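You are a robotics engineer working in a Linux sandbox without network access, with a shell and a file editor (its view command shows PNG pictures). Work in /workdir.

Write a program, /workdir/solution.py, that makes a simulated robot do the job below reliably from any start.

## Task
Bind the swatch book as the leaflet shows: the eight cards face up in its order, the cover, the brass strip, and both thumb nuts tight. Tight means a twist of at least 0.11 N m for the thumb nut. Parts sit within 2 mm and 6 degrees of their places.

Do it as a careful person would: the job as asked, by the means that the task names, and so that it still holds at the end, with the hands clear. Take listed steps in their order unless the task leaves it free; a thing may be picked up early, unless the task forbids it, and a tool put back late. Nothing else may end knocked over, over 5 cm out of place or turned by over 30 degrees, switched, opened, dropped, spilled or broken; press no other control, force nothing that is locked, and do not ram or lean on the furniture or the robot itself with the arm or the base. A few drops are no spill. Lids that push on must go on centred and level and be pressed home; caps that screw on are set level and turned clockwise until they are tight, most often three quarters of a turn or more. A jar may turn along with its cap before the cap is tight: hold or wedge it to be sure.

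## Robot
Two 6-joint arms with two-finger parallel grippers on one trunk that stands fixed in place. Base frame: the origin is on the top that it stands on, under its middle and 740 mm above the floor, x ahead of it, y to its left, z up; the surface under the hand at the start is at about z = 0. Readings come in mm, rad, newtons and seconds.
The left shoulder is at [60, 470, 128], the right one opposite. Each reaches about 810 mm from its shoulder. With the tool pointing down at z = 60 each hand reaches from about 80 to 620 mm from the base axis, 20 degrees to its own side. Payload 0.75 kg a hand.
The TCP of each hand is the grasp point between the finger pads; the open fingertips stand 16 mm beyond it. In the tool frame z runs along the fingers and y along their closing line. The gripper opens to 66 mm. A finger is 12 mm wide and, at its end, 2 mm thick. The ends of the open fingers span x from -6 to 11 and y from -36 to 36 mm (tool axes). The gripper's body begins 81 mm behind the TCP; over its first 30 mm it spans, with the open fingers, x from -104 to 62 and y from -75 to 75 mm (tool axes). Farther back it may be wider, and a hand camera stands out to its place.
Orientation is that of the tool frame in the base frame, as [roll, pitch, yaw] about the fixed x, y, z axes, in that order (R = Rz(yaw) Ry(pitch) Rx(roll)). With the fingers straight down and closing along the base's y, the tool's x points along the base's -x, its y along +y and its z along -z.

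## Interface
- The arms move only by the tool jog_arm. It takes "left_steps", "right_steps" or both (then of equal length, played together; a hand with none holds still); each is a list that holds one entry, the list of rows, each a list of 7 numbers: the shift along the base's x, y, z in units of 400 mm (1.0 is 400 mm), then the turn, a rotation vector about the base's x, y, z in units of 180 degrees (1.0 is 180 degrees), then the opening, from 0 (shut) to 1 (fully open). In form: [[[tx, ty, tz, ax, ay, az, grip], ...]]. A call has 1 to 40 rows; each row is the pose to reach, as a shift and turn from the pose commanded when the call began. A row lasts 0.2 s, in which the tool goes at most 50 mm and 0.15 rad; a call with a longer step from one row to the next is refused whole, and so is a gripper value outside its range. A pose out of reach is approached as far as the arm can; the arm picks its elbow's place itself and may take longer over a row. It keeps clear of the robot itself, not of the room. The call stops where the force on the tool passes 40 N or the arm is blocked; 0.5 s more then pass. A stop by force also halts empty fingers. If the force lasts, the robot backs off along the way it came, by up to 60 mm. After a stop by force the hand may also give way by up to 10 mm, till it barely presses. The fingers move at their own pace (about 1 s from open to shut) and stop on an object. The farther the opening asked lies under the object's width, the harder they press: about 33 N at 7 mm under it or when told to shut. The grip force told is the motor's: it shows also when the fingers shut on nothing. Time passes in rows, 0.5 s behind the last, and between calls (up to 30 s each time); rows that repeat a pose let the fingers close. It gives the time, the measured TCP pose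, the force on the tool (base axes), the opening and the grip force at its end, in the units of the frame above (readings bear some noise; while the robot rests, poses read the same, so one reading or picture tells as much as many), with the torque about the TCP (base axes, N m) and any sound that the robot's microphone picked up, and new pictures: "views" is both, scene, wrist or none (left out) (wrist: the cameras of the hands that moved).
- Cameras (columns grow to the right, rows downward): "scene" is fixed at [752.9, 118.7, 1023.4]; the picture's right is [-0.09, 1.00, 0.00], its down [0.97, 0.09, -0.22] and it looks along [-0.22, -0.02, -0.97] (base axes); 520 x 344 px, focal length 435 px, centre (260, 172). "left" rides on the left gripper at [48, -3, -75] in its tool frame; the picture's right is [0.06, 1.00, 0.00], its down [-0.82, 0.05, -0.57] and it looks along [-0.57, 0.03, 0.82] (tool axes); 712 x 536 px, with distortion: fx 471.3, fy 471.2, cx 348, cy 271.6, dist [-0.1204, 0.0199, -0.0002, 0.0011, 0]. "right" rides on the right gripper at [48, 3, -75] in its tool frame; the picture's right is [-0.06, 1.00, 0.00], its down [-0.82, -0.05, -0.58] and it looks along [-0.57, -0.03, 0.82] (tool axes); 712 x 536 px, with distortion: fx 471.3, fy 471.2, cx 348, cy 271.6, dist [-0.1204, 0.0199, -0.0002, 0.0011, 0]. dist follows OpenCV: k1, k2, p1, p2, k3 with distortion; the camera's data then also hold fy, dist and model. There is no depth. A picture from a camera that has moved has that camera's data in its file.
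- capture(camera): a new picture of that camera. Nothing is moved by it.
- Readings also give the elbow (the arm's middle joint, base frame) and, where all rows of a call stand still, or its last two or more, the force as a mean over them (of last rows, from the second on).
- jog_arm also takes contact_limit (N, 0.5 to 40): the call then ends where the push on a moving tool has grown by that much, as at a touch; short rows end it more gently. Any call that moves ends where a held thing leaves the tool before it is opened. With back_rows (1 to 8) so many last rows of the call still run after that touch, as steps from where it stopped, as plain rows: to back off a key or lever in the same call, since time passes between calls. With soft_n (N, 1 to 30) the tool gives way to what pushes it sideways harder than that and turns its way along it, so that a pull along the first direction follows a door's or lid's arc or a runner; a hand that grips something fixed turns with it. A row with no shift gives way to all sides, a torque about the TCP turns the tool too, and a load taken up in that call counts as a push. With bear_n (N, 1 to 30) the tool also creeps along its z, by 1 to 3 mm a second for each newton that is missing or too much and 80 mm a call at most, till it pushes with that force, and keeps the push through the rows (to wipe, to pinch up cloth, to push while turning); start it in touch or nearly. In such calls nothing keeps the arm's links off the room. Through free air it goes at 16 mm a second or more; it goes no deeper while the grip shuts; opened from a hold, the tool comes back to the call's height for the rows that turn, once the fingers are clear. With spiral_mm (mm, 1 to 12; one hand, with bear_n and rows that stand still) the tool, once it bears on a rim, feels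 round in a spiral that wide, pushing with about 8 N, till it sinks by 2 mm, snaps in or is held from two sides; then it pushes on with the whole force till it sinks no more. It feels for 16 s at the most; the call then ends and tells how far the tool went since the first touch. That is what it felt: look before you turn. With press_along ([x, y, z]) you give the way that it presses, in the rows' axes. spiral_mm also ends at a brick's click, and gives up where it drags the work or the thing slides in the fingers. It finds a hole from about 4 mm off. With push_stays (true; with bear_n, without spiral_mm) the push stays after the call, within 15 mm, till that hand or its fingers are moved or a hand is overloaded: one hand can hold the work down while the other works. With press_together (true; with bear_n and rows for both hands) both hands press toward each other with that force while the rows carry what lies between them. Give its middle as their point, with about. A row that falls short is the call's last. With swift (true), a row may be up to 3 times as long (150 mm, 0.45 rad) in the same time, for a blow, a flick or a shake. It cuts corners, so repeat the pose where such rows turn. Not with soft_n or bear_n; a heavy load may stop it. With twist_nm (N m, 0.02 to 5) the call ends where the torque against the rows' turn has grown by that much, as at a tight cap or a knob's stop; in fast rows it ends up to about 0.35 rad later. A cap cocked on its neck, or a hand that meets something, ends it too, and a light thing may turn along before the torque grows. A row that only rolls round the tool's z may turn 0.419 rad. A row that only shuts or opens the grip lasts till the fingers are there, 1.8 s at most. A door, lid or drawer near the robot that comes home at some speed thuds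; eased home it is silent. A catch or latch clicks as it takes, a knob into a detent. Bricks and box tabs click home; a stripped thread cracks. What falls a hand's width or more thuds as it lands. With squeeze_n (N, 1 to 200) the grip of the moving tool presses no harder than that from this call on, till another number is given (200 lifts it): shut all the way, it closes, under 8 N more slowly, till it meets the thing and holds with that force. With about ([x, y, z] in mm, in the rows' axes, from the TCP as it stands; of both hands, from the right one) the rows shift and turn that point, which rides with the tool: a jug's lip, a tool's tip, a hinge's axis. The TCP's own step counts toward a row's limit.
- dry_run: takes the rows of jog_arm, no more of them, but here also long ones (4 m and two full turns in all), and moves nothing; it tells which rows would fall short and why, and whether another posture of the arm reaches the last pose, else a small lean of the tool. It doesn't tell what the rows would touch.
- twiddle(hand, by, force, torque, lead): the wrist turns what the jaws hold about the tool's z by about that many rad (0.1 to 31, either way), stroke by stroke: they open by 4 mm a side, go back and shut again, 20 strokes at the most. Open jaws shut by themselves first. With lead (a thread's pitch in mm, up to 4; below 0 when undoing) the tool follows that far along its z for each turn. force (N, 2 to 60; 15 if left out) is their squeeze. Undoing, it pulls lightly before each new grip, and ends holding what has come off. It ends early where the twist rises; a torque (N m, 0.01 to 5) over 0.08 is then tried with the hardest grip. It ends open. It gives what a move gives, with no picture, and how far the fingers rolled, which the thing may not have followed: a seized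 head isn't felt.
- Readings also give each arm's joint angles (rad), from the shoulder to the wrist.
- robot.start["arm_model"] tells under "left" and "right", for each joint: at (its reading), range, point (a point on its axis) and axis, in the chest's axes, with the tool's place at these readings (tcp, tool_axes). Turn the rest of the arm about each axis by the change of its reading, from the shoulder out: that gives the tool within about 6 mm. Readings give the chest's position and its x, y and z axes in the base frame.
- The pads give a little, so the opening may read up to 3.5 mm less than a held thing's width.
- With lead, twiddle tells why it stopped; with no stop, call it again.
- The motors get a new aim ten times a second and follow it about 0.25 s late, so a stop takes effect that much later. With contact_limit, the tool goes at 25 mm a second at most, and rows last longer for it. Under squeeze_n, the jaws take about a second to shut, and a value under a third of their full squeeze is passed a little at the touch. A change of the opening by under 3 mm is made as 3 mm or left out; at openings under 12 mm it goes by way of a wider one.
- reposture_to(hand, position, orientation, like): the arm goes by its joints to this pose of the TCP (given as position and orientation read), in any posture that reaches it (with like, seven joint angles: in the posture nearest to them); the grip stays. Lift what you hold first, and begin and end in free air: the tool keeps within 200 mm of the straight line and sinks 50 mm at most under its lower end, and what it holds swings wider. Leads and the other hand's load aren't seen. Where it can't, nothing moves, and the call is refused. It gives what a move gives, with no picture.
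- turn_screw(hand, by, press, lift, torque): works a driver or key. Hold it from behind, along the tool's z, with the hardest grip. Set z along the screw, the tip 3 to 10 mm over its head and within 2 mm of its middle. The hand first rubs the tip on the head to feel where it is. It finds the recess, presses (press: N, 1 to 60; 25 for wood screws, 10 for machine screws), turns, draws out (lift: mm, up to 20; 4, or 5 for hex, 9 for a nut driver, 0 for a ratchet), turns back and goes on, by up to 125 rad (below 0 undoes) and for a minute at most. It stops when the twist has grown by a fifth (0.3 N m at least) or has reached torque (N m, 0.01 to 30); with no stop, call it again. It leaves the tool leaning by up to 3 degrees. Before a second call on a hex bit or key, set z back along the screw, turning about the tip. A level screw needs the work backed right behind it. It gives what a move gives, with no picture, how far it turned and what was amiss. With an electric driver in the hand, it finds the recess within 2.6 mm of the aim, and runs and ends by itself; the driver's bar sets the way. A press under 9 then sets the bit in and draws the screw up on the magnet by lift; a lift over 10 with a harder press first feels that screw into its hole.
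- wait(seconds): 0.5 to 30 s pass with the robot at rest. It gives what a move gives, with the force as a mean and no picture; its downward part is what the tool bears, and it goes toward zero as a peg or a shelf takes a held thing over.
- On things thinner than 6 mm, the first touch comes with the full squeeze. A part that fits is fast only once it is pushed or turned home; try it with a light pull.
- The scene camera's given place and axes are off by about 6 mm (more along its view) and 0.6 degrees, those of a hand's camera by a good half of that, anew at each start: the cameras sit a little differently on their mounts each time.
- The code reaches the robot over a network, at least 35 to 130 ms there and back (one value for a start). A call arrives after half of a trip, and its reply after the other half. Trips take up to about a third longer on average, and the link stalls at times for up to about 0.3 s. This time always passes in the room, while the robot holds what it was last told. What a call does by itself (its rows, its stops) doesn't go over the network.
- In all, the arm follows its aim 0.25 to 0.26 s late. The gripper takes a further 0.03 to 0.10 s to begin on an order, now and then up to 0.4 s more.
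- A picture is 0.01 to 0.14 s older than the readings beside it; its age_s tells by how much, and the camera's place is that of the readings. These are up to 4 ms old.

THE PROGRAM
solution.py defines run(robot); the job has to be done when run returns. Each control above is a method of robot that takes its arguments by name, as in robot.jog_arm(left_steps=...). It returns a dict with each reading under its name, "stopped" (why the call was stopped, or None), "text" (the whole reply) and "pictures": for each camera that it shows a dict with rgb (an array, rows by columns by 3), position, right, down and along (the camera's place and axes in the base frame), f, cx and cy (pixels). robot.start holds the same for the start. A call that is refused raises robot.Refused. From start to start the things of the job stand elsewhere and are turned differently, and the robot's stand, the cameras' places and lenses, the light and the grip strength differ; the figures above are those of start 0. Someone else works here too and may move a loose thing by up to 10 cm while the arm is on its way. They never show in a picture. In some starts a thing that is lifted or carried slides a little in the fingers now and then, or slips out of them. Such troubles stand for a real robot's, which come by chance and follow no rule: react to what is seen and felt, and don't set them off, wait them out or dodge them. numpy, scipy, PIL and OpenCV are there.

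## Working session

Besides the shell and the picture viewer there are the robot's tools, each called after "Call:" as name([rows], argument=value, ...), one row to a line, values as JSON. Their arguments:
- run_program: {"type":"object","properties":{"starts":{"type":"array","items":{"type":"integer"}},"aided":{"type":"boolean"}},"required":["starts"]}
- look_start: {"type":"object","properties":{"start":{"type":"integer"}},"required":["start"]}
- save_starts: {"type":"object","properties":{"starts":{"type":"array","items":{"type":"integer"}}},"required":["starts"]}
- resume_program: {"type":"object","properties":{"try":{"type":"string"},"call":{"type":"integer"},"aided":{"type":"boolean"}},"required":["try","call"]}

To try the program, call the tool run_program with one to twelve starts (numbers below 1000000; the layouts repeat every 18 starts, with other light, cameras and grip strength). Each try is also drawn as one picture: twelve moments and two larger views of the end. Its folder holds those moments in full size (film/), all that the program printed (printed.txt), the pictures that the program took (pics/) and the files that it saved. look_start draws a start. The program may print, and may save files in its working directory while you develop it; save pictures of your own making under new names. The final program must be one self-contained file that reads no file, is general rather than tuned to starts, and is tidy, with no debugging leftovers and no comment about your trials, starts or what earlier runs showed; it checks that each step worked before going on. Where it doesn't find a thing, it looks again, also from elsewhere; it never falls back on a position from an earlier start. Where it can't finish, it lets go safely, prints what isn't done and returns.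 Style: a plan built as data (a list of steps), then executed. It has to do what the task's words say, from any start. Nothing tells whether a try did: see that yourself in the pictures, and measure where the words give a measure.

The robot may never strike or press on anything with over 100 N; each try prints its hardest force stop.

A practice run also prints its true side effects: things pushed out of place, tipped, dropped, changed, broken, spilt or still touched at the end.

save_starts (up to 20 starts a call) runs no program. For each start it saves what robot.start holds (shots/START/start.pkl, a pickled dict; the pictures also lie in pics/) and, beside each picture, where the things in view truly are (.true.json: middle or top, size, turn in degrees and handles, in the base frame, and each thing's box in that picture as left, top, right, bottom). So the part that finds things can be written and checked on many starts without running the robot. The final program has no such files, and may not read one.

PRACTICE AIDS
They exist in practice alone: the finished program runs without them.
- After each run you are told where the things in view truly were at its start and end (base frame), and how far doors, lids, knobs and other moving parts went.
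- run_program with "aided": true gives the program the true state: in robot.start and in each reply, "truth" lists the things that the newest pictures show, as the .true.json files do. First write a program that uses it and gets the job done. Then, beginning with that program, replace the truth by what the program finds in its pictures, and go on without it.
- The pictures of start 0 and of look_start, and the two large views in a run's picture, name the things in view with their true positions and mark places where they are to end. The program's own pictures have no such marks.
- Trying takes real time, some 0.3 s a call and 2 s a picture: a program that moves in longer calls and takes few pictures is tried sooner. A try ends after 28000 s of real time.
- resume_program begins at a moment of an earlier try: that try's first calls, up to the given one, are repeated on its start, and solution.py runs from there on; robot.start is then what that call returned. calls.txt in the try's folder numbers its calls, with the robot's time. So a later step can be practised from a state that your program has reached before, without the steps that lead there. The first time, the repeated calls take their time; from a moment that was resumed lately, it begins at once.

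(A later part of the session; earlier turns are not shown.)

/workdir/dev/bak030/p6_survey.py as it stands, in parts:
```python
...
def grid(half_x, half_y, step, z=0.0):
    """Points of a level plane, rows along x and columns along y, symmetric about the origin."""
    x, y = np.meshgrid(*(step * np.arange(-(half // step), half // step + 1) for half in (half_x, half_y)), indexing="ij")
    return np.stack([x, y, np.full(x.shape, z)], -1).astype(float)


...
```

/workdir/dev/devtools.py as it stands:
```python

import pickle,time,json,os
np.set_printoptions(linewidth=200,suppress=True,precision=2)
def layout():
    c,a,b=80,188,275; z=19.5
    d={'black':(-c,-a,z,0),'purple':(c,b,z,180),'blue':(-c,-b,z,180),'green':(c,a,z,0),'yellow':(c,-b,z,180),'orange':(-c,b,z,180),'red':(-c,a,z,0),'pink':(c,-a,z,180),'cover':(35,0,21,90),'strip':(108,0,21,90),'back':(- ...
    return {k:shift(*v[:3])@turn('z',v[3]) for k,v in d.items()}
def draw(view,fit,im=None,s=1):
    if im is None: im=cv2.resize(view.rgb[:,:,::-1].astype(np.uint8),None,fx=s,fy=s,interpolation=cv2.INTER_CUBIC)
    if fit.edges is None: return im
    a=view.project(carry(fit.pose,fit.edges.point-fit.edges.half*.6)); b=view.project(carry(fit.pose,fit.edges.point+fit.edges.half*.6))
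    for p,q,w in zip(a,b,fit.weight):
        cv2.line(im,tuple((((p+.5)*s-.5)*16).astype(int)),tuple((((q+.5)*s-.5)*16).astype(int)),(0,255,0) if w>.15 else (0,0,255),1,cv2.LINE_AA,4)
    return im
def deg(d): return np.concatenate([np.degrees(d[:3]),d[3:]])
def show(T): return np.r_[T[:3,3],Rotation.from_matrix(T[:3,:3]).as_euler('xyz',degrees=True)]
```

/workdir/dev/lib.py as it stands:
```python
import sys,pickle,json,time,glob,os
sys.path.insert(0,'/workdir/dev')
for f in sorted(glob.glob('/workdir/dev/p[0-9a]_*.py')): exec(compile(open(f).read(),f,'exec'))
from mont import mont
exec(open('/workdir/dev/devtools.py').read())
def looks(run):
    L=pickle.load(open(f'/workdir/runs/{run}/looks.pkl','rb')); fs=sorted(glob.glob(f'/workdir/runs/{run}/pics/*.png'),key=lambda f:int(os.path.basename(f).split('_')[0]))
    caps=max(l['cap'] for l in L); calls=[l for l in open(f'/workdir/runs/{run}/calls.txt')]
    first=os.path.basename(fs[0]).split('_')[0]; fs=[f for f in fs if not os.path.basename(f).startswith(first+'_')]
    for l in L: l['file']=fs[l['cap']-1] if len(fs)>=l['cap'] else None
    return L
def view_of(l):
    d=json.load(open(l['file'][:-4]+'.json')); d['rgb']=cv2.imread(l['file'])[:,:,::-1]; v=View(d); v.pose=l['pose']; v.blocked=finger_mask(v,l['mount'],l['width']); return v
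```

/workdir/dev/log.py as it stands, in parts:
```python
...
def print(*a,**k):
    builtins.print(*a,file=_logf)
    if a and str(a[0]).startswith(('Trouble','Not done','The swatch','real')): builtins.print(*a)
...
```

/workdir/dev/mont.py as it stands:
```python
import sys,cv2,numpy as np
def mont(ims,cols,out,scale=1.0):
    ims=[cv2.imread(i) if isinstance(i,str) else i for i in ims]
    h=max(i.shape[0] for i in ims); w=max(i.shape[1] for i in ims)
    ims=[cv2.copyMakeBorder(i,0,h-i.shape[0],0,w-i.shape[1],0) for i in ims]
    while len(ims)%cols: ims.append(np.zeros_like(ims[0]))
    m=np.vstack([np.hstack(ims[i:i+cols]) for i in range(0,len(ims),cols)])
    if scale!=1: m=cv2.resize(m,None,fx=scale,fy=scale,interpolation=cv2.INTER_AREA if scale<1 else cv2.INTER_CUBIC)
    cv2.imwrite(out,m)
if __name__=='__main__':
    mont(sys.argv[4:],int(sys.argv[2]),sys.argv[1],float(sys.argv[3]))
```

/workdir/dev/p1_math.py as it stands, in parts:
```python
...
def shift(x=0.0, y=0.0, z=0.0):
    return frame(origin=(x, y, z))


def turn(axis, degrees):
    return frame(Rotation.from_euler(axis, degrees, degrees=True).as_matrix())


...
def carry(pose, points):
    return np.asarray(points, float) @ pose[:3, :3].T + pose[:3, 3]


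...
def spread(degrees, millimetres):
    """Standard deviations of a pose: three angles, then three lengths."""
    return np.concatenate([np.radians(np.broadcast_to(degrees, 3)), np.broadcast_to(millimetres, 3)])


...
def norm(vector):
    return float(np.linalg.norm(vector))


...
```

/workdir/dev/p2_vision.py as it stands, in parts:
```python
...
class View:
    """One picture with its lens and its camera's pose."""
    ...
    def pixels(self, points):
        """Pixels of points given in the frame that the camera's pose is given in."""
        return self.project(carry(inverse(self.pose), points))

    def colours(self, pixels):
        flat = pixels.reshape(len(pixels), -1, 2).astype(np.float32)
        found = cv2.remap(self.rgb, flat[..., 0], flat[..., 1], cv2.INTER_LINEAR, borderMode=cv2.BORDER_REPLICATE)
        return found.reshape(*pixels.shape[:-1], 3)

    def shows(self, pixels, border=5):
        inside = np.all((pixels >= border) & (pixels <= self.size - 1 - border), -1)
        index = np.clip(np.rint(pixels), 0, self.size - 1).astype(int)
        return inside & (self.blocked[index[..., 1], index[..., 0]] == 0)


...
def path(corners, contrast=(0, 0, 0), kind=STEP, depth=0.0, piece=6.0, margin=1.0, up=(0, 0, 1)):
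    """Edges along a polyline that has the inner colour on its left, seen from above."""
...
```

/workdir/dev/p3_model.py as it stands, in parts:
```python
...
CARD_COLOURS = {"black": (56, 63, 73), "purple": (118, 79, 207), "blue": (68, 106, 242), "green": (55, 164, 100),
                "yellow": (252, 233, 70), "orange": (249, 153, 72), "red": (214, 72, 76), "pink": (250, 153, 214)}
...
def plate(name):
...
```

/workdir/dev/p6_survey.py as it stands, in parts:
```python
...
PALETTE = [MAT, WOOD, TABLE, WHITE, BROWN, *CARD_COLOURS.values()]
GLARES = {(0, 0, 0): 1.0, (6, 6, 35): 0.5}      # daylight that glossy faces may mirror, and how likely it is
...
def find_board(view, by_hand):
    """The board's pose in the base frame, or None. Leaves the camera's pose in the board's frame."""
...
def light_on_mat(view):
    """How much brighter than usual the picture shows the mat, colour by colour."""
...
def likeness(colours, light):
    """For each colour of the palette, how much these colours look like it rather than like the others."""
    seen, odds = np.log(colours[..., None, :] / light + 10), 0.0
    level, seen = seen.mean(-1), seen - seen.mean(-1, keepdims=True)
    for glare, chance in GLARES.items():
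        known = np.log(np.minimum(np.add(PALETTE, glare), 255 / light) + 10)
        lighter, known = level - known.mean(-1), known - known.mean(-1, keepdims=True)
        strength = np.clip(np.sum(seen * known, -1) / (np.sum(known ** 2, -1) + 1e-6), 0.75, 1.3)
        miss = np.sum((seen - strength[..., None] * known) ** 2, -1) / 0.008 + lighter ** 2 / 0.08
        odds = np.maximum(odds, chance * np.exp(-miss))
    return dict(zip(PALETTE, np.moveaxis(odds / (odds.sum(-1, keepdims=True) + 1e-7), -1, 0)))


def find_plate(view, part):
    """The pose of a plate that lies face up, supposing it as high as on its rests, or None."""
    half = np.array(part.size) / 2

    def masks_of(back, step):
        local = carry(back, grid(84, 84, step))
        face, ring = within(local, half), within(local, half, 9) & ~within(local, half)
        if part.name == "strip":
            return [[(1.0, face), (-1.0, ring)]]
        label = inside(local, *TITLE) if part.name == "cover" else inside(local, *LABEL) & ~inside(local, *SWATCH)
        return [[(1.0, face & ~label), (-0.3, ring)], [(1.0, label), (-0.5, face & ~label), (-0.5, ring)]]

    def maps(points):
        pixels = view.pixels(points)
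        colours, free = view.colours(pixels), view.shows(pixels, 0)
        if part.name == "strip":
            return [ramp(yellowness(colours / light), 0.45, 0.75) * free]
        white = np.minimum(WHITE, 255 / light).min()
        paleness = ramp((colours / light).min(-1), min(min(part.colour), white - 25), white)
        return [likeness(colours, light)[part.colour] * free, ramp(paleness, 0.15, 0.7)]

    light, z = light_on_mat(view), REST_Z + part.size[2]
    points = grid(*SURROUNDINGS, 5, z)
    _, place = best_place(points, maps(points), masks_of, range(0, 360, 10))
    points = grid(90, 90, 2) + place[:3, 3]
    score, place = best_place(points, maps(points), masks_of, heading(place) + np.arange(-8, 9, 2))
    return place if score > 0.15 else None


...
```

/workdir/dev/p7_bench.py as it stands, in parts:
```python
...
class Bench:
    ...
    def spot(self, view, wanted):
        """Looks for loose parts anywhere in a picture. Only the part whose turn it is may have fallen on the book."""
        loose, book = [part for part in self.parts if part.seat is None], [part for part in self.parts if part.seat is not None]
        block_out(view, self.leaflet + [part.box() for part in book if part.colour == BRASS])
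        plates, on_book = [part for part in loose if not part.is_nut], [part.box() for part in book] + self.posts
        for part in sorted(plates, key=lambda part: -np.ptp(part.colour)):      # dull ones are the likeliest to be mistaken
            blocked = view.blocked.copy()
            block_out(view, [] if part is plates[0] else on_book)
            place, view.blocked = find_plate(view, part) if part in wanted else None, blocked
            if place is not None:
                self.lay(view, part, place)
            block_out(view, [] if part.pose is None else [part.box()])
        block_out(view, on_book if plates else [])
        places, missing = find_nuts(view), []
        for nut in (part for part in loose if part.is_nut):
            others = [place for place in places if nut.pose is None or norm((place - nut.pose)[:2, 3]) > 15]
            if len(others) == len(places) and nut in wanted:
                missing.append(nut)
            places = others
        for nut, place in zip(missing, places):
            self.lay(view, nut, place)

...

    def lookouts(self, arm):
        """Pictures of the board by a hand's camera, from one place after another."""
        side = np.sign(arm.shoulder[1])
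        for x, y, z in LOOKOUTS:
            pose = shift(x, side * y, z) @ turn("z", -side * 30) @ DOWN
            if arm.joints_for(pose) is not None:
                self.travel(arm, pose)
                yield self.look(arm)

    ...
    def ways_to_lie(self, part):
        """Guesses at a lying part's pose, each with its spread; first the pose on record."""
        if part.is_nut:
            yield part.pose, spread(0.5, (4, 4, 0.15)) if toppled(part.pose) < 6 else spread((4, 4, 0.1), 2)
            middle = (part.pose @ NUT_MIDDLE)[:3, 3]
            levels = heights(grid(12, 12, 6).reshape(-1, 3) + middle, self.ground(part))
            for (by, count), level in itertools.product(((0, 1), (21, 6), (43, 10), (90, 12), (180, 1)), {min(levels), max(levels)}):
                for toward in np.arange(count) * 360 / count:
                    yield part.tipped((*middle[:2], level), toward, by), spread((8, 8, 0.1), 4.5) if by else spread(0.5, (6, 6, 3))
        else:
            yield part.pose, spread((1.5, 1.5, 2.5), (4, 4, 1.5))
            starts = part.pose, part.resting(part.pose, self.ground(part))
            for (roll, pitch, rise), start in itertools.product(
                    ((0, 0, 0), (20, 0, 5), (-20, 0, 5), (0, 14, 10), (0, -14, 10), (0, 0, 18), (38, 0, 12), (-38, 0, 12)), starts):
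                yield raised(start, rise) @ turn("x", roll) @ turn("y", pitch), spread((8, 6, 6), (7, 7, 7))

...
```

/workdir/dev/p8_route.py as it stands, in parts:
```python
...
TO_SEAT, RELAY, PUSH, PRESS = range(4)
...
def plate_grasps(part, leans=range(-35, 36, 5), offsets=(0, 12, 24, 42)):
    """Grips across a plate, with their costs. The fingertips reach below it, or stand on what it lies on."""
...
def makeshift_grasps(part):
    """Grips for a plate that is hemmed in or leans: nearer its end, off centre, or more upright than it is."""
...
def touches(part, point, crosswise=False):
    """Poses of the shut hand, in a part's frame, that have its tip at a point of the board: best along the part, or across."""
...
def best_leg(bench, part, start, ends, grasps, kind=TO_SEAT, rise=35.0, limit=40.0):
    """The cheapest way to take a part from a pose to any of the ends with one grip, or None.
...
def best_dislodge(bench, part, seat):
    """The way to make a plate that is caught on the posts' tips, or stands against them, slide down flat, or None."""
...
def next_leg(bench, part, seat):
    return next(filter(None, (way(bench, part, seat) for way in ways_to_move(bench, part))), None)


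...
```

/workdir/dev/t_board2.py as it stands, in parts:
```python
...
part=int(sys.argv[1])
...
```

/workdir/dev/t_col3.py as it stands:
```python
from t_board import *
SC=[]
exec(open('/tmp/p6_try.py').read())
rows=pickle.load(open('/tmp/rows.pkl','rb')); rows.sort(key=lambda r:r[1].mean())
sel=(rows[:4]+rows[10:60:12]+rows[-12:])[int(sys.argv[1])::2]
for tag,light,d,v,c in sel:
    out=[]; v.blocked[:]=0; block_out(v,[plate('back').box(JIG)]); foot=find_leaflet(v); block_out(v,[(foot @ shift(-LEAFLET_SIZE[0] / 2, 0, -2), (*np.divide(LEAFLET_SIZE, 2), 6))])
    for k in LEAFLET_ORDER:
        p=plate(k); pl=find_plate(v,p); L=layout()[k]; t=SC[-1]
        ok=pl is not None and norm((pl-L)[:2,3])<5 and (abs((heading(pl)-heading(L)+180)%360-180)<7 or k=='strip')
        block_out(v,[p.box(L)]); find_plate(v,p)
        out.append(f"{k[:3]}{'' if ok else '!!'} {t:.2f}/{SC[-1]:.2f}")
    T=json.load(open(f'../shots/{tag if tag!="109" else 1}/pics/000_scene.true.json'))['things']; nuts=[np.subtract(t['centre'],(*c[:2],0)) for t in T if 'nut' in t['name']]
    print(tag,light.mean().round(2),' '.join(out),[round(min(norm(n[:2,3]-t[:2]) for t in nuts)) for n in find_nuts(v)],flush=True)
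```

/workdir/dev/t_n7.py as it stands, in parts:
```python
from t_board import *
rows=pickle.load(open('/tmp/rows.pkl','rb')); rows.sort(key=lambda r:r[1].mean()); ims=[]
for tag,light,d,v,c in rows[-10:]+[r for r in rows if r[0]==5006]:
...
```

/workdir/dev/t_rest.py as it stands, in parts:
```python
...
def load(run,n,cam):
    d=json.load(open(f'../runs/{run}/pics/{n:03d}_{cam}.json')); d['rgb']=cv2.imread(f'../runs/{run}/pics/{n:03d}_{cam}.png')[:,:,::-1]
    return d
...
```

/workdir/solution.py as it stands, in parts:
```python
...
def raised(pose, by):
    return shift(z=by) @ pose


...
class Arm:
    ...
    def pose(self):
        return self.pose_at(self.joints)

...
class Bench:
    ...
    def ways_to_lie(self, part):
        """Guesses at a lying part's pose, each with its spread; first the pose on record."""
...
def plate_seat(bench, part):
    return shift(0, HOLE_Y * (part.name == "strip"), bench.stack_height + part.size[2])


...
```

```bash
cd /workdir/dev; cat > t_y.py <<'EOF'
from lib import *
src=open('p6_survey.py').read().replace("    return place if score > 0.15 else None","    SC.append((score,place))\n    return place if score > 0.15 else None"); SC=[]; exec(src)
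def pic_of(f):
    d=json.load(open(f[:-4]+'.json')); d['rgb']=cv2.imread(f)[:,:,::-1]; return d
L=[l for l in looks('054_start5058')]; P=layout()['yellow']; ims=[]
fs=[f for f in sorted(glob.glob('/workdir/runs/054_start5058/pics/*.png'),key=lambda f:int(os.path.basename(f).split('_')[0]))]
vs=[(l['n'],view_of(l)) for l in L if l['who'][0]=='lookouts' and 35<l['n']<67 and l['hand']=='right']
for f in [f for f in fs if 'scene' in f][:3]:
    v=View(pic_of(f)); find_board(v,False); vs.append((f[-13:],v))
for n,v in vs:
    find_plate(v,plate('yellow')); s,pl=SC[-1]; px=v.pixels(carry(P@shift(y=16),grid(50,4,4).reshape(-1,3))); light=light_on_mat(v); col=np.median(v.colours(px),0)
    lk=likeness(col,light); top=sorted(lk,key=lambda k:-lk[k])[:2]
    print(n,'score %.2f'%s,None if pl is None else show(pl)[[0,1,5]].round(),'vis %.2f'%v.shows(px).mean(),light.round(2),col.round(),[(k,round(float(lk[k]),2)) for k in top]); ims.append(cv2.resize(v.rgb[:,:,::-1].astype(np.uint8),(712,536)))
mont(ims,4,'/tmp/m3.png',0.55)
EOF
python t_y.py
```

```text
48 score 0.02 [65. 22. -2.] vis 0.16 [1.56 1.66 1.73] [ 87.  99. 113.] [((56, 63, 73), 0.91), ((79, 99, 104), 0.09)]
49 score 0.02 [122.   1.  90.] vis 0.00 [1.46 1.56 1.64] [252. 254. 177.] [((180, 152, 115), 0.33), ((252, 233, 70), 0.32)]
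50 score 0.06 [  78. -275.  180.] vis 0.60 [1.57 1.67 1.75] [248. 254. 186.] [((180, 152, 115), 0.45), ((252, 233, 70), 0.25)]
51 score 0.13 [  80. -275.  180.] vis 1.00 [1.64 1.68 1.76] [255. 255. 190.] [((180, 152, 115), 0.46), ((249, 153, 72), 0.23)]
62 score 0.01 [67. 24. 18.] vis 0.16 [1.46 1.55 1.62] [73. 83. 96.] [((56, 63, 73), 0.95), ((79, 99, 104), 0.04)]
63 score 0.05 [  79. -273.    0.] vis 0.00 [1.4  1.51 1.58] [244. 254. 254.] [((240, 242, 248), 0.49), ((250, 153, 214), 0.27)]
64 score 0.09 [  80. -275.  180.] vis 0.57 [1.51 1.6  1.67] [237. 247. 176.] [((180, 152, 115), 0.35), ((252, 233, 70), 0.3)]
65 score 0.20 [  80. -275.  180.] vis 1.00 [1.51 1.59 1.67] [235. 245. 171.] [((180, 152, 115), 0.33), ((252, 233, 70), 0.32)]
000_scene.png score 0.24 [  80. -275.  180.] vis 1.00 [1.49 1.5  1.54] [254. 254. 153.] [((252, 233, 70), 0.45), ((249, 153, 72), 0.4)]
012_scene.png score 0.12 [  82. -275.  180.] vis 1.00 [1.54 1.55 1.58] [254. 254. 181.] [((180, 152, 115), 0.39), ((252, 233, 70), 0.29)]
287_scene.png score 0.15 [-80. 275. 180.] vis 1.00 [1.58 1.62 1.64] [254. 254. 174.] [((180, 152, 115), 0.44), ((252, 233, 70), 0.26)]
```

View /tmp/m3.png

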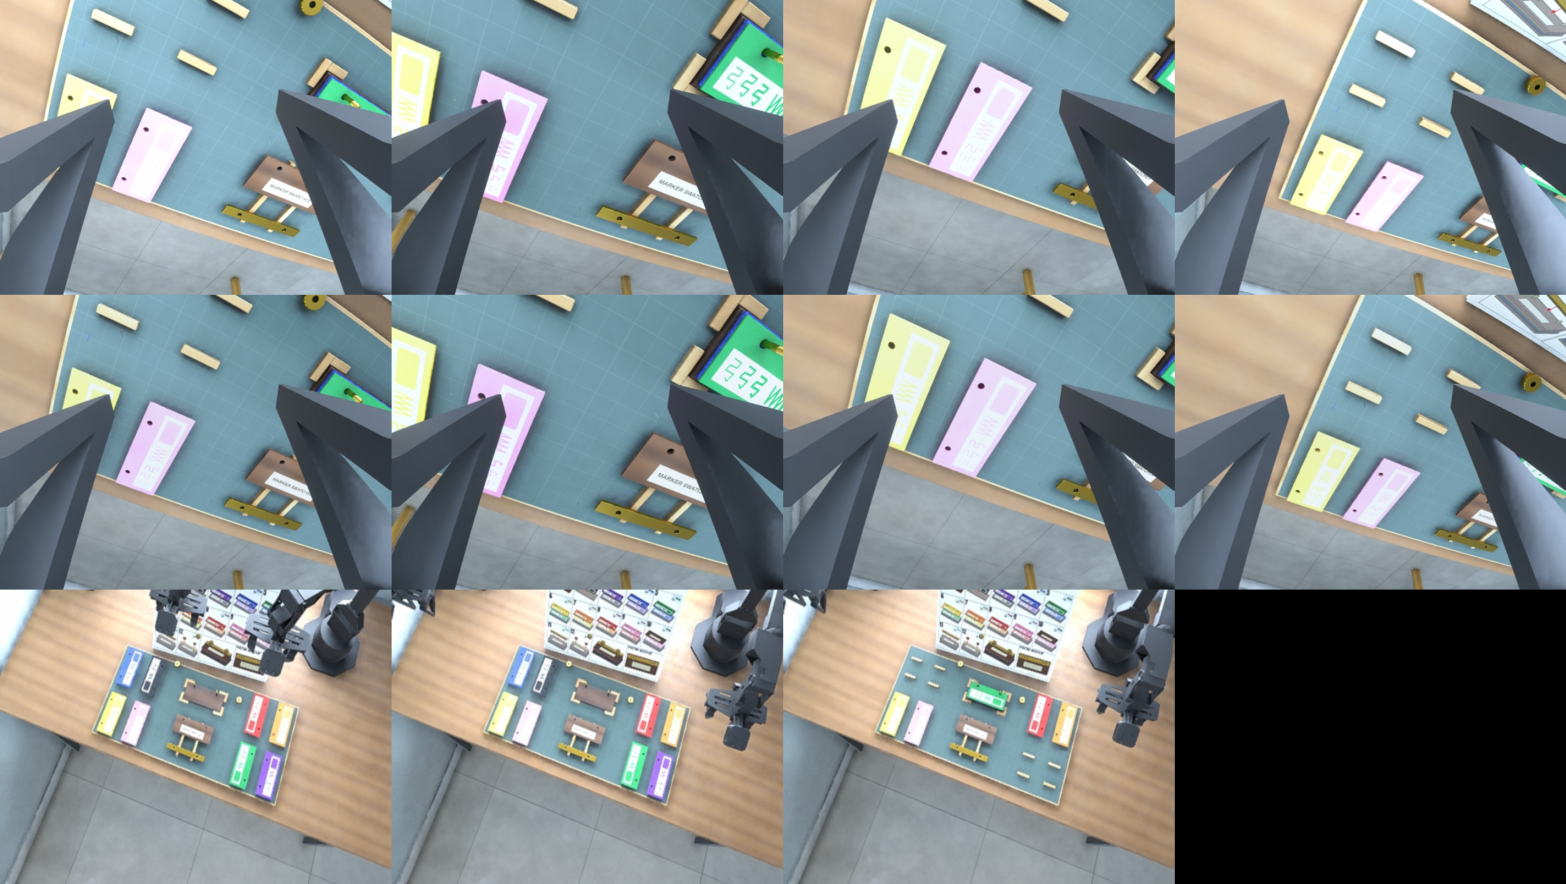

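```bash
cd /workdir/dev; cat > t_y2.py <<'EOF'
from lib import *
rows=pickle.load(open('/tmp/rows.pkl','rb')); S=[]
for tag,light,d,v,c in rows:
    for k in CARD_COLOURS:
        if not (tag in (5034,5043) and k=='orange'): S.append((tag,k,d[k],light))
for run in ('054_start5058','054_start5017','054_start5033','054_start5006'):
    for l in looks(run):
        if l['who'][0] not in ('lookouts','locate') or l['held']: continue
        v=None
        for k in CARD_COLOURS:
            P=layout()[k]; q,seat=l['parts'][k]
            if seat is not None or (q is not None and norm((q-P)[:2,3])>8): continue
            v=v or view_of(l); pts=carry(P@shift(y=16),grid(50,4,4).reshape(-1,3)); px=v.pixels(pts); ok=v.shows(px)&(carry(inverse(v.pose),pts)[:,2]>30)
            if ok.mean()>0.7: S.append((run[-4:]+'h',k,np.median(v.colours(px)[ok],0),light_on_mat(v)))
C=np.array([s[2] for s in S]); Lg=np.array([s[3] for s in S]); K=np.array([PALETTE.index(CARD_COLOURS[s[1]]) for s in S]); print(len(S))
def lk(shades):
    seen=np.log(C[:,None]/Lg[:,None]+10); level,seen=seen.mean(-1),seen-seen.mean(-1,keepdims=True); odds=0
    for gain,glare,chance in shades:
        known=np.log(np.minimum(gain*np.add(PALETTE,glare)[None],255/Lg[:,None])+10); lighter,known=level-known.mean(-1),known-known.mean(-1,keepdims=True)
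        st=np.clip(np.sum(seen*known,-1)/(np.sum(known**2,-1)+1e-6),.75,1.3); odds=np.maximum(odds,chance*np.exp(-np.sum((seen-st[...,None]*known)**2,-1)/.008-lighter**2/.08))
    o=odds/(odds.sum(-1,keepdims=True)+1e-7); return o[np.arange(len(S)),K]
res=[]
for sh in [(1,(0,0,0),1),(1,(6,6,35),.5)]+[(g,(a,a,b),p) for g in (.7,.8,.9,1) for a in (0,15,30,45) for b in (35,50,65,80) for p in (.3,.6,1)]:
    r=lk([(1,(0,0,0),1),sh]); res.append((np.mean(np.log(r+.02)),sh,[round(float(np.percentile(r[K==PALETTE.index(c)],2)),2) for c in CARD_COLOURS.values()]))
for r in res[:2]+sorted(res,key=lambda r:-r[0])[:5]+sorted(res,key=lambda r:-min(r[2][1:]))[:6]: print(round(r[0],3),*r[1:])
EOF
python t_y2.py
```

```text
745
-0.03 (1, (0, 0, 0), 1) [0.62, 1.0, 1.0, 1.0, 0.33, 0.43, 1.0, 0.51]
-0.035 (1, (6, 6, 35), 0.5) [0.62, 1.0, 0.74, 1.0, 0.44, 0.44, 1.0, 0.3]
-0.019 (0.7, (45, 45, 50), 1) [0.67, 1.0, 1.0, 1.0, 0.6, 0.46, 1.0, 0.56]
-0.019 (0.8, (30, 30, 35), 1) [0.67, 1.0, 1.0, 1.0, 0.6, 0.5, 1.0, 0.51]
-0.023 (0.7, (45, 45, 50), 0.6) [0.62, 1.0, 1.0, 1.0, 0.48, 0.46, 1.0, 0.49]
-0.023 (0.7, (45, 45, 35), 1) [0.62, 1.0, 1.0, 1.0, 0.45, 0.48, 1.0, 0.62]
-0.024 (0.8, (30, 30, 35), 0.6) [0.62, 1.0, 1.0, 1.0, 0.48, 0.45, 1.0, 0.45]
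-0.019 (0.8, (30, 30, 35), 1) [0.67, 1.0, 1.0, 1.0, 0.6, 0.5, 1.0, 0.51]
-0.023 (0.7, (45, 45, 50), 0.6) [0.62, 1.0, 1.0, 1.0, 0.48, 0.46, 1.0, 0.49]
-0.019 (0.7, (45, 45, 50), 1) [0.67, 1.0, 1.0, 1.0, 0.6, 0.46, 1.0, 0.56]
-0.04 (0.7, (30, 30, 35), 1) [0.52, 1.0, 1.0, 1.0, 0.45, 0.46, 1.0, 0.61]
-0.023 (0.7, (45, 45, 35), 1) [0.62, 1.0, 1.0, 1.0, 0.45, 0.48, 1.0, 0.62]
-0.024 (0.8, (30, 30, 35), 0.6) [0.62, 1.0, 1.0, 1.0, 0.48, 0.45, 1.0, 0.45]
```

```bash
cd /workdir/dev; python - <<'EOF'
import re
s=open('p6_survey.py').read()
s=re.sub(r"GLARES = .*\n","GLARE = np.array([120, 120, 140])       # daylight that a glossy face mirrors; it may make up a fifth of the face's colour\nSEARCH_ORDER = [\"red\", \"blue\", \"green\", \"purple\", \"orange\", \"yellow\", \"pink\", \"strip\", \"cover\", \"black\"]    # distinct ones first\n",s)
s=s.replace("for glare, chance in GLARES.items():","for share in (0.0, 0.2):").replace("np.add(PALETTE, glare)","np.multiply(PALETTE, 1 - share) + share * GLARE").replace("chance * np.exp(-miss)","np.exp(-miss)")
s=s.replace("    return place if score > 0.15 else None","    return place if score > 0.11 else None")
open('p6_survey.py','w').write(s)
s=open('p7_bench.py').read()
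s=s.replace("sorted(plates, key=lambda part: -np.ptp(part.colour)):      # dull ones are the likeliest to be mistaken","sorted(plates, key=lambda part: SEARCH_ORDER.index(part.name)):")
open('p7_bench.py','w').write(s)
s=open('p2_vision.py').read(); open('p2_vision.py','w').write(s)
EOF
sed -i 's/score > 0.15/score > 0.11/g' t_y.py; python t_y.py | cut -c1-60; (python t_board2.py 0 > /tmp/b0.txt 2>&1 & python t_board2.py 1 > /tmp/b1.txt 2>&1; wait); cat /tmp/b0.txt /tmp/b1.txt | sort -k2,2n -k1,1n | awk '!/\] \[\] 2 \[[0-7], [0-7]\] leaf 1/' | cut -c1-250; cat /tmp/b?.txt | wc -l; awk 'length>130 {print FILENAME": "FNR": "$0}' p[0-9a]_*.py; cat final.sh
```

```text
48 score 0.02 [65. 22. -2.] vis 0.16 [1.56 1.66 1.73] [ 87. 
49 score 0.03 [  76. -280.  132.] vis 0.00 [1.46 1.56 1.64] 
50 score 0.03 [  80. -275.  180.] vis 0.60 [1.57 1.67 1.75] 
51 score 0.09 [  81. -275.  180.] vis 1.00 [1.64 1.68 1.76] 
62 score 0.01 [71. 26. 18.] vis 0.16 [1.46 1.55 1.62] [73. 8
63 score 0.04 [  80. -273.    0.] vis 0.00 [1.4  1.51 1.58] 
64 score 0.04 [  80. -275.  180.] vis 0.57 [1.51 1.6  1.67] 
65 score 0.16 [  80. -275.  180.] vis 1.00 [1.51 1.59 1.67] 
000_scene.png score 0.23 [  82. -275.  180.] vis 1.00 [1.49 
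012_scene.png score 0.09 [-80. 275. 180.] vis 1.00 [1.54 1.5
287_scene.png score 0.12 [-80. 275. 180.] vis 1.00 [1.58 1.6
5058 0 [(8, [(264, 0.58), (164, 0.36)]), (617, [(35, 0.15), (14, 0.06)])] [] 2 [None, None] leaf 1
5006 2 [(6, [(272, 0.57), (175, 0.37)]), (574, [(63, 0.2), (75, 0.29)])] [] 2 [0, None] leaf 1
6 6 [(14, [(281, 0.59), (165, 0.35)]), (617, [(42, 0.22), (41, 0.28)])] [] 2 [3, None] leaf 1
5034 12 [(10, [(260, 0.57), (163, 0.36)]), (617, [(49, 0.15), (48, 0.14)])] [('orange', None)] 2 [1, 152] leaf 1
79
p7_bench.py: 201:             for (by, count), level in itertools.product(((0, 1), (21, 6), (43, 10), (90, 12), (180, 1)), {min(levels), max(levels)}):
p7_bench.py: 203:                     yield part.tipped((*middle[:2], level), toward, by), spread((8, 8, 0.1), 4.5) if by else spread(0.5, (6, 6, 3))
p7_bench.py: 208:                     ((0, 0, 0), (20, 0, 5), (-20, 0, 5), (0, 14, 10), (0, -14, 10), (0, 0, 18), (38, 0, 12), (-38, 0, 12)), starts):
p8_route.py: 41:     for (cost, grasp), aside, roll in itertools.product(plate_grasps(part, range(-30, 31, 15), (0, 20, 42, 54)), (0, -3.5, 3.5), rolls):
p8_route.py: 43:         yield cost + 2 + abs(aside) / 2 + roll / 10, edge @ turn("x", low * roll) @ inverse(edge) @ shift(y=aside + narrower) @ grasp
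p8_route.py: 161:             best = best_leg(bench, part, start, [(cost, steps[-1] @ start)], grasps, PUSH, limit=best.cost if best else 100.0) or best
p8_route.py: 176:                      list(touches(part, carry(raised(part.pose, -4), (end * (part.size[0] / 2 + 10), 0, 0)), crosswise=True)), PUSH)
#!/bin/bash
cd /workdir/dev; cat p[0-9a]_*.py > ../solution.py; python3 -m py_compile ../solution.py; md5sum ../solution.py
```

```bash
cd /workdir/dev; python - <<'EOF'
s=open('p6_survey.py').read()
s=s.replace("for share in (0.0, 0.2):","for share in (0.0, 0.2, 0.4):").replace("it may make up a fifth of the face's colour","it makes up a share of the colour seen").replace("score > 0.11","score > 0.08")
open('p6_survey.py','w').write(s)

s=open('p7_bench.py').read()
s=s.replace('''            for (by, count), level in itertools.product(((0, 1), (21, 6), (43, 10), (90, 12), (180, 1)), {min(levels), max(levels)}):
''','''            tips = (0, 1), (21, 6), (43, 10), (90, 12), (180, 1)
            for (by, count), level in itertools.product(tips, {min(levels), max(levels)}):
                sigma = spread((8, 8, 0.1), 4.5) if by else spread(0.5, (6, 6, 3))
''').replace("toward, by), spread((8, 8, 0.1), 4.5) if by else spread(0.5, (6, 6, 3))","toward, by), sigma")
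s=s.replace('''            for (roll, pitch, rise), start in itertools.product(
                    ((0, 0, 0), (20, 0, 5), (-20, 0, 5), (0, 14, 10), (0, -14, 10), (0, 0, 18), (38, 0, 12), (-38, 0, 12)), starts):
''','''            leans = (0, 0, 0), (20, 0, 5), (-20, 0, 5), (0, 14, 10), (0, -14, 10), (0, 0, 18), (38, 0, 12), (-38, 0, 12)
            for (roll, pitch, rise), start in itertools.product(leans, starts):
''')
open('p7_bench.py','w').write(s)

s=open('p8_route.py').read()
s=s.replace('''    for (cost, grasp), aside, roll in itertools.product(plate_grasps(part, range(-30, 31, 15), (0, 20, 42, 54)), (0, -3.5, 3.5), rolls):
''','''    grasps = plate_grasps(part, range(-30, 31, 15), (0, 20, 42, 54))
    for (cost, grasp), aside, roll in itertools.product(grasps, (0, -3.5, 3.5), rolls):
''')
s=s.replace('''        yield cost + 2 + abs(aside) / 2 + roll / 10, edge @ turn("x", low * roll) @ inverse(edge) @ shift(y=aside + narrower) @ grasp
''','''        rolled = edge @ turn("x", low * roll) @ inverse(edge)
        yield cost + 2 + abs(aside) / 2 + roll / 10, rolled @ shift(y=aside + narrower) @ grasp
''')
s=s.replace('''            best = best_leg(bench, part, start, [(cost, steps[-1] @ start)], grasps, PUSH, limit=best.cost if best else 100.0) or best
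''','''            limit = best.cost if best else 100.0
            best = best_leg(bench, part, start, [(cost, steps[-1] @ start)], grasps, PUSH, limit=limit) or best
''')
open('p8_route.py','w').write(s)
EOF
sed -n 33,46p p8_route.py; sed -n 150,182p p8_route.py; sed -i 's/score > 0.11/score > 0.08/g' t_y.py; python t_y.py | cut -c1-60; (python t_col3.py 0 >/dev/null 2>&1 &) ; sed -i "s#^exec(open('/tmp/p6_try.py').read())#exec(open('p6_survey.py').read().replace('    return place if score','    SC.append(score)\\\\n    return place if score'))#; s/for k in LEAFLET_ORDER/for k in SEARCH_ORDER/; s/rows\[:4\]+rows\[10:60:12\]+rows\[-12:\]/rows[:4]+rows[10:60:25]+rows[-6:]+[r for r in rows if r[0]==5034]/" t_col3.py; pkill -f t_col3; (python t_col3.py 0 > /tmp/b0.txt 2>&1 & python t_col3.py 1 > /tmp/b1.txt 2>&1; wait); cat /tmp/b0.txt /tmp/b1.txt | sort -k2,2n
```

```text
        yield cost * (1 + abs(lean) / 10) + heavy * (offset / 30) ** 2, shift(offset - tips[:, 0].mean(), 0, -depth) @ hand


def makeshift_grasps(part):
    """Grips for a plate that is hemmed in or leans: nearer its end, off centre, or more upright than it is."""
    low = -np.sign(part.pose[2, 1])
    edge = shift(0, low * part.size[1] / 2, -part.size[2])
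    rolls = [roll for roll in (0, 15, 30) if roll < tilt(part.pose) + 6]
    grasps = plate_grasps(part, range(-30, 31, 15), (0, 20, 42, 54))
    for (cost, grasp), aside, roll in itertools.product(grasps, (0, -3.5, 3.5), rolls):
        narrower = low * part.size[1] / 2 * (1 - math.cos(math.radians(roll)))
        rolled = edge @ turn("x", low * roll) @ inverse(edge)
        yield cost + 2 + abs(aside) / 2 + roll / 10, rolled @ shift(y=aside + narrower) @ grasp

    underside = as_balls(carry(start, part.underside(4.0)))
    sunk = min(least_gap(underside, boxes), 0.0)
    for end, swerve, length in itertools.product((-1, 1), (0, -15, 15), (30, 50)):
        way = turn("z", heading(start) + swerve + 90 * (1 + end))
        steps = [shift(*carry(way, (distance, 0, 0))) for distance in np.linspace(0, length, 10)]
        tip = carry(start, (end * (part.size[0] / 2 + 10), 0, 0))
        lane = np.vstack([carry(step, tip + grid(6, 6, 3).reshape(-1, 3)) for step in steps])
        dip = min(12.0, tip[2] - heights(lane, boxes).max() - 2.5)
        if dip > 1.5 and min(least_gap(balls_at(step, underside), boxes) for step in steps) > sunk - 2:
            part.pose = steps[-2] @ start
            onward, part.pose = best_carry(bench, part, seat), start
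            cost = (onward.cost if onward else 70.0) + abs(swerve) / 5 + length / 30
            grasps = list(touches(part, tip - (0, 0, dip), crosswise=True))
            limit = best.cost if best else 100.0
            best = best_leg(bench, part, start, [(cost, steps[-1] @ start)], grasps, PUSH, limit=limit) or best
    return best


def best_press(bench, part, seat):
    """The way to press a plate that hangs on the posts down to its seat, or None."""
    top = POST_HEIGHT + 4
    tip = carry(bench.back.pose, (0, HOLE_Y + 2, top))
    return best_leg(bench, part, part.pose, [(0.0, raised(part.pose, seat[2, 3] - top))], list(touches(part, tip)), PRESS)


def best_dislodge(bench, part, seat):
    """The way to make a plate that is caught on the posts' tips, or stands against them, slide down flat, or None."""
    length = 20 if len(part.missed) < 2 else 45
    legs = [best_leg(bench, part, part.pose, [(0.0, part.pose @ shift(-length * end))],
                     list(touches(part, carry(raised(part.pose, -4), (end * (part.size[0] / 2 + 10), 0, 0)), crosswise=True)), PUSH)
            for end in (-1, 1)]
    return min(filter(None, legs), key=lambda leg: leg.cost, default=None)

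48 score 0.02 [65. 22. -2.] vis 0.16 [1.56 1.66 1.73] [ 87. 
49 score 0.04 [  80. -271.    2.] vis 0.00 [1.46 1.56 1.64] 
50 score 0.08 [  78. -275.  180.] vis 0.60 [1.57 1.67 1.75] 
51 score 0.18 [  80. -275.  180.] vis 1.00 [1.64 1.68 1.76] 
62 score 0.01 [ 79.  -8. -44.] vis 0.16 [1.46 1.55 1.62] [73
63 score 0.05 [  47. -310.   96.] vis 0.00 [1.4  1.51 1.58] 
64 score 0.11 [  80. -275.  180.] vis 0.57 [1.51 1.6  1.67] 
65 score 0.29 [  80. -275.  180.] vis 1.00 [1.51 1.59 1.67] 
000_scene.png score 0.32 [  80. -275.  180.] vis 1.00 [1.49 
012_scene.png score 0.15 [  82. -275.  180.] vis 1.00 [1.54 
287_scene.png score 0.17 [  82. -275.  180.] vis 1.00 [1.58 
5032 0.67 red 0.72/0.02 blu 0.57/0.02 gre 0.71/0.05 pur 0.84/0.03 ora 0.63/0.04 yel 0.62/0.05 pin 0.80/0.01 str 0.72/0.08 cov 0.34/0.10 bla 0.34/0.17 [3, 4]
5008 0.69 red 0.76/0.01 blu 0.53/0.05 gre 0.74/0.01 pur 0.82/0.00 ora 0.75/0.08 yel 0.62/0.05 pin 0.79/0.00 str 0.80/0.13 cov 0.48/0.12 bla 0.38/0.15 [1, 4]
5033 0.71 red 0.60/0.06 blu 0.51/0.07 gre 0.60/0.08 pur 0.73/0.03 ora 0.58/0.06 yel 0.50/0.05 pin 0.68/0.05 str!! 0.60/0.07 cov 0.38/0.18 bla 0.29/0.15 [2, 4]
5042 0.71 red 0.66/0.01 blu 0.64/0.02 gre 0.65/0.05 pur 0.72/0.02 ora 0.59/0.09 yel 0.69/0.04 pin 0.81/0.01 str 0.70/0.14 cov 0.52/0.15 bla 0.41/0.13 [0, 4]
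5025 0.79 red 0.80/0.00 blu 0.77/0.01 gre 0.78/0.01 pur 0.82/0.00 ora 0.75/0.05 yel 0.84/0.03 pin 0.89/0.00 str 0.76/0.08 cov 0.52/0.22 bla 0.56/0.10 [0, 0]
5028 0.93 red 0.77/0.01 blu 0.71/0.02 gre 0.75/0.02 pur 0.80/0.00 ora 0.70/0.02 yel 0.77/0.04 pin 0.87/0.00 str 0.73/0.09 cov 0.46/0.17 bla 0.44/0.20 [1, 2]
5034 1.19 red 0.78/0.00 blu 0.64/0.01 gre 0.76/0.02 pur 0.80/0.00 ora!! 0.05/0.03 yel 0.47/0.02 pin 0.59/0.00 str 0.64/0.08 cov 0.46/0.21 bla 0.39/0.16 [1, 7]
5046 1.2 red 0.80/0.00 blu 0.60/0.02 gre 0.79/0.01 pur 0.82/0.00 ora 0.67/0.03 yel 0.52/0.02 pin 0.76/0.00 str 0.67/0.08 cov 0.49/0.19 bla 0.40/0.12 [1, 2]
5009 1.22 red 0.82/0.00 blu 0.71/0.00 gre 0.81/0.01 pur 0.81/0.00 ora 0.38/0.03 yel 0.64/0.02 pin 0.85/0.00 str 0.73/0.07 cov 0.47/0.20 bla 0.52/0.18 [0, 1]
5052 1.22 red 0.79/0.00 blu 0.62/0.02 gre 0.77/0.01 pur 0.80/0.00 ora 0.53/0.02 yel 0.61/0.02 pin 0.80/0.00 str 0.70/0.09 cov 0.44/0.19 bla 0.39/0.17 [1, 7]
5045 1.23 red 0.78/0.00 blu 0.70/0.02 gre 0.79/0.01 pur 0.83/0.00 ora 0.43/0.02 yel 0.54/0.02 pin 0.73/0.00 str 0.68/0.07 cov 0.42/0.17 bla 0.55/0.13 [1, 0]
5047 1.25 red 0.79/0.00 blu 0.63/0.01 gre 0.78/0.01 pur 0.80/0.00 ora 0.29/0.03 yel 0.57/0.02 pin 0.75/0.00 str 0.67/0.08 cov 0.49/0.22 bla 0.51/0.12 [1, 5]
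5058 1.51 red 0.71/0.00 blu 0.56/0.02 gre 0.80/0.01 pur 0.83/0.00 ora 0.24/0.15 yel 0.32/0.02 pin 0.28/0.02 str 0.65/0.00 cov 0.46/0.17 bla 0.51/0.09 []
```

```bash
cd /workdir/dev; python - <<'EOF'
s=open('p8_route.py').read()
old=s[s.index("    length = 20 if len(part.missed) < 2 else 45"):s.index("    return min(filter(None, legs)")]
new='''    length, legs = 20 if len(part.missed) < 2 else 45, []
    for end in (-1, 1):
        tip = carry(raised(part.pose, -4), (end * (part.size[0] / 2 + 10), 0, 0))
        legs.append(best_leg(bench, part, part.pose, [(0.0, part.pose @ shift(-length * end))],
                             list(touches(part, tip, crosswise=True)), PUSH))
'''
open('p8_route.py','w').write(s.replace(old,new))
EOF
./final.sh; awk 'length>130' ../solution.py; python -m pyflakes ../solution.py 2>&1 | head; grep -n "SC\.\|truth\|pickle\|imwrite" ../solution.py; mkdir -p bak055; cp p[0-9a]_*.py bak055/; (python t_board2.py 0 > /tmp/b0.txt 2>&1 & python t_board2.py 1 > /tmp/b1.txt 2>&1; wait); cat /tmp/b0.txt /tmp/b1.txt | sort -k2,2n -k1,1n | awk '!/\] \[\] 2 \[[0-7], [0-7]\] leaf 1/' | cut -c1-250; python - <<'EOF'
import sys; sys.path.insert(0,'/workdir/dev')
from lib import *
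class R: pass
r=R(); r.start=pickle.load(open('/workdir/shots/0/start.pkl','rb')); b=Bench(r)
for k,p in b.plates.items(): p.pose=layout()[k]
p=b.plates['black']; seat=plate_seat(b,p)
print(len(list(makeshift_grasps(p))),len(list(b.ways_to_lie(p))))
n=b.nuts[0]; n.pose=shift(0,120,22.4); print(len(list(b.ways_to_lie(n))))
p.pose=b.back.pose@shift(3,5,42); l=best_dislodge(b,p,seat); print(l and (l.kind,round(l.cost,1)))
p.pose=shift(150,-275,19.4)@turn('z',180); l=next_leg(b,p,seat); print(l and (l.kind,round(l.cost,1)))
EOF
```

```text
d7927ff808479e294ab9dfc3d6a4c2b6  ../solution.py
python3.13: No module named pyflakes
5058 0 [(8, [(264, 0.58), (164, 0.36)]), (617, [(35, 0.15), (14, 0.06)])] [] 2 [None, None] leaf 1
5006 2 [(6, [(272, 0.57), (175, 0.37)]), (574, [(63, 0.2), (75, 0.29)])] [] 2 [0, None] leaf 1
6 6 [(14, [(281, 0.59), (165, 0.35)]), (617, [(42, 0.22), (41, 0.28)])] [] 2 [3, None] leaf 1
5034 12 [(10, [(260, 0.57), (163, 0.36)]), (617, [(49, 0.15), (48, 0.14)])] [('orange', None)] 2 [1, 152] leaf 1
420 17
31
(2, np.float64(0.1))
(1, np.float64(9.3))
```

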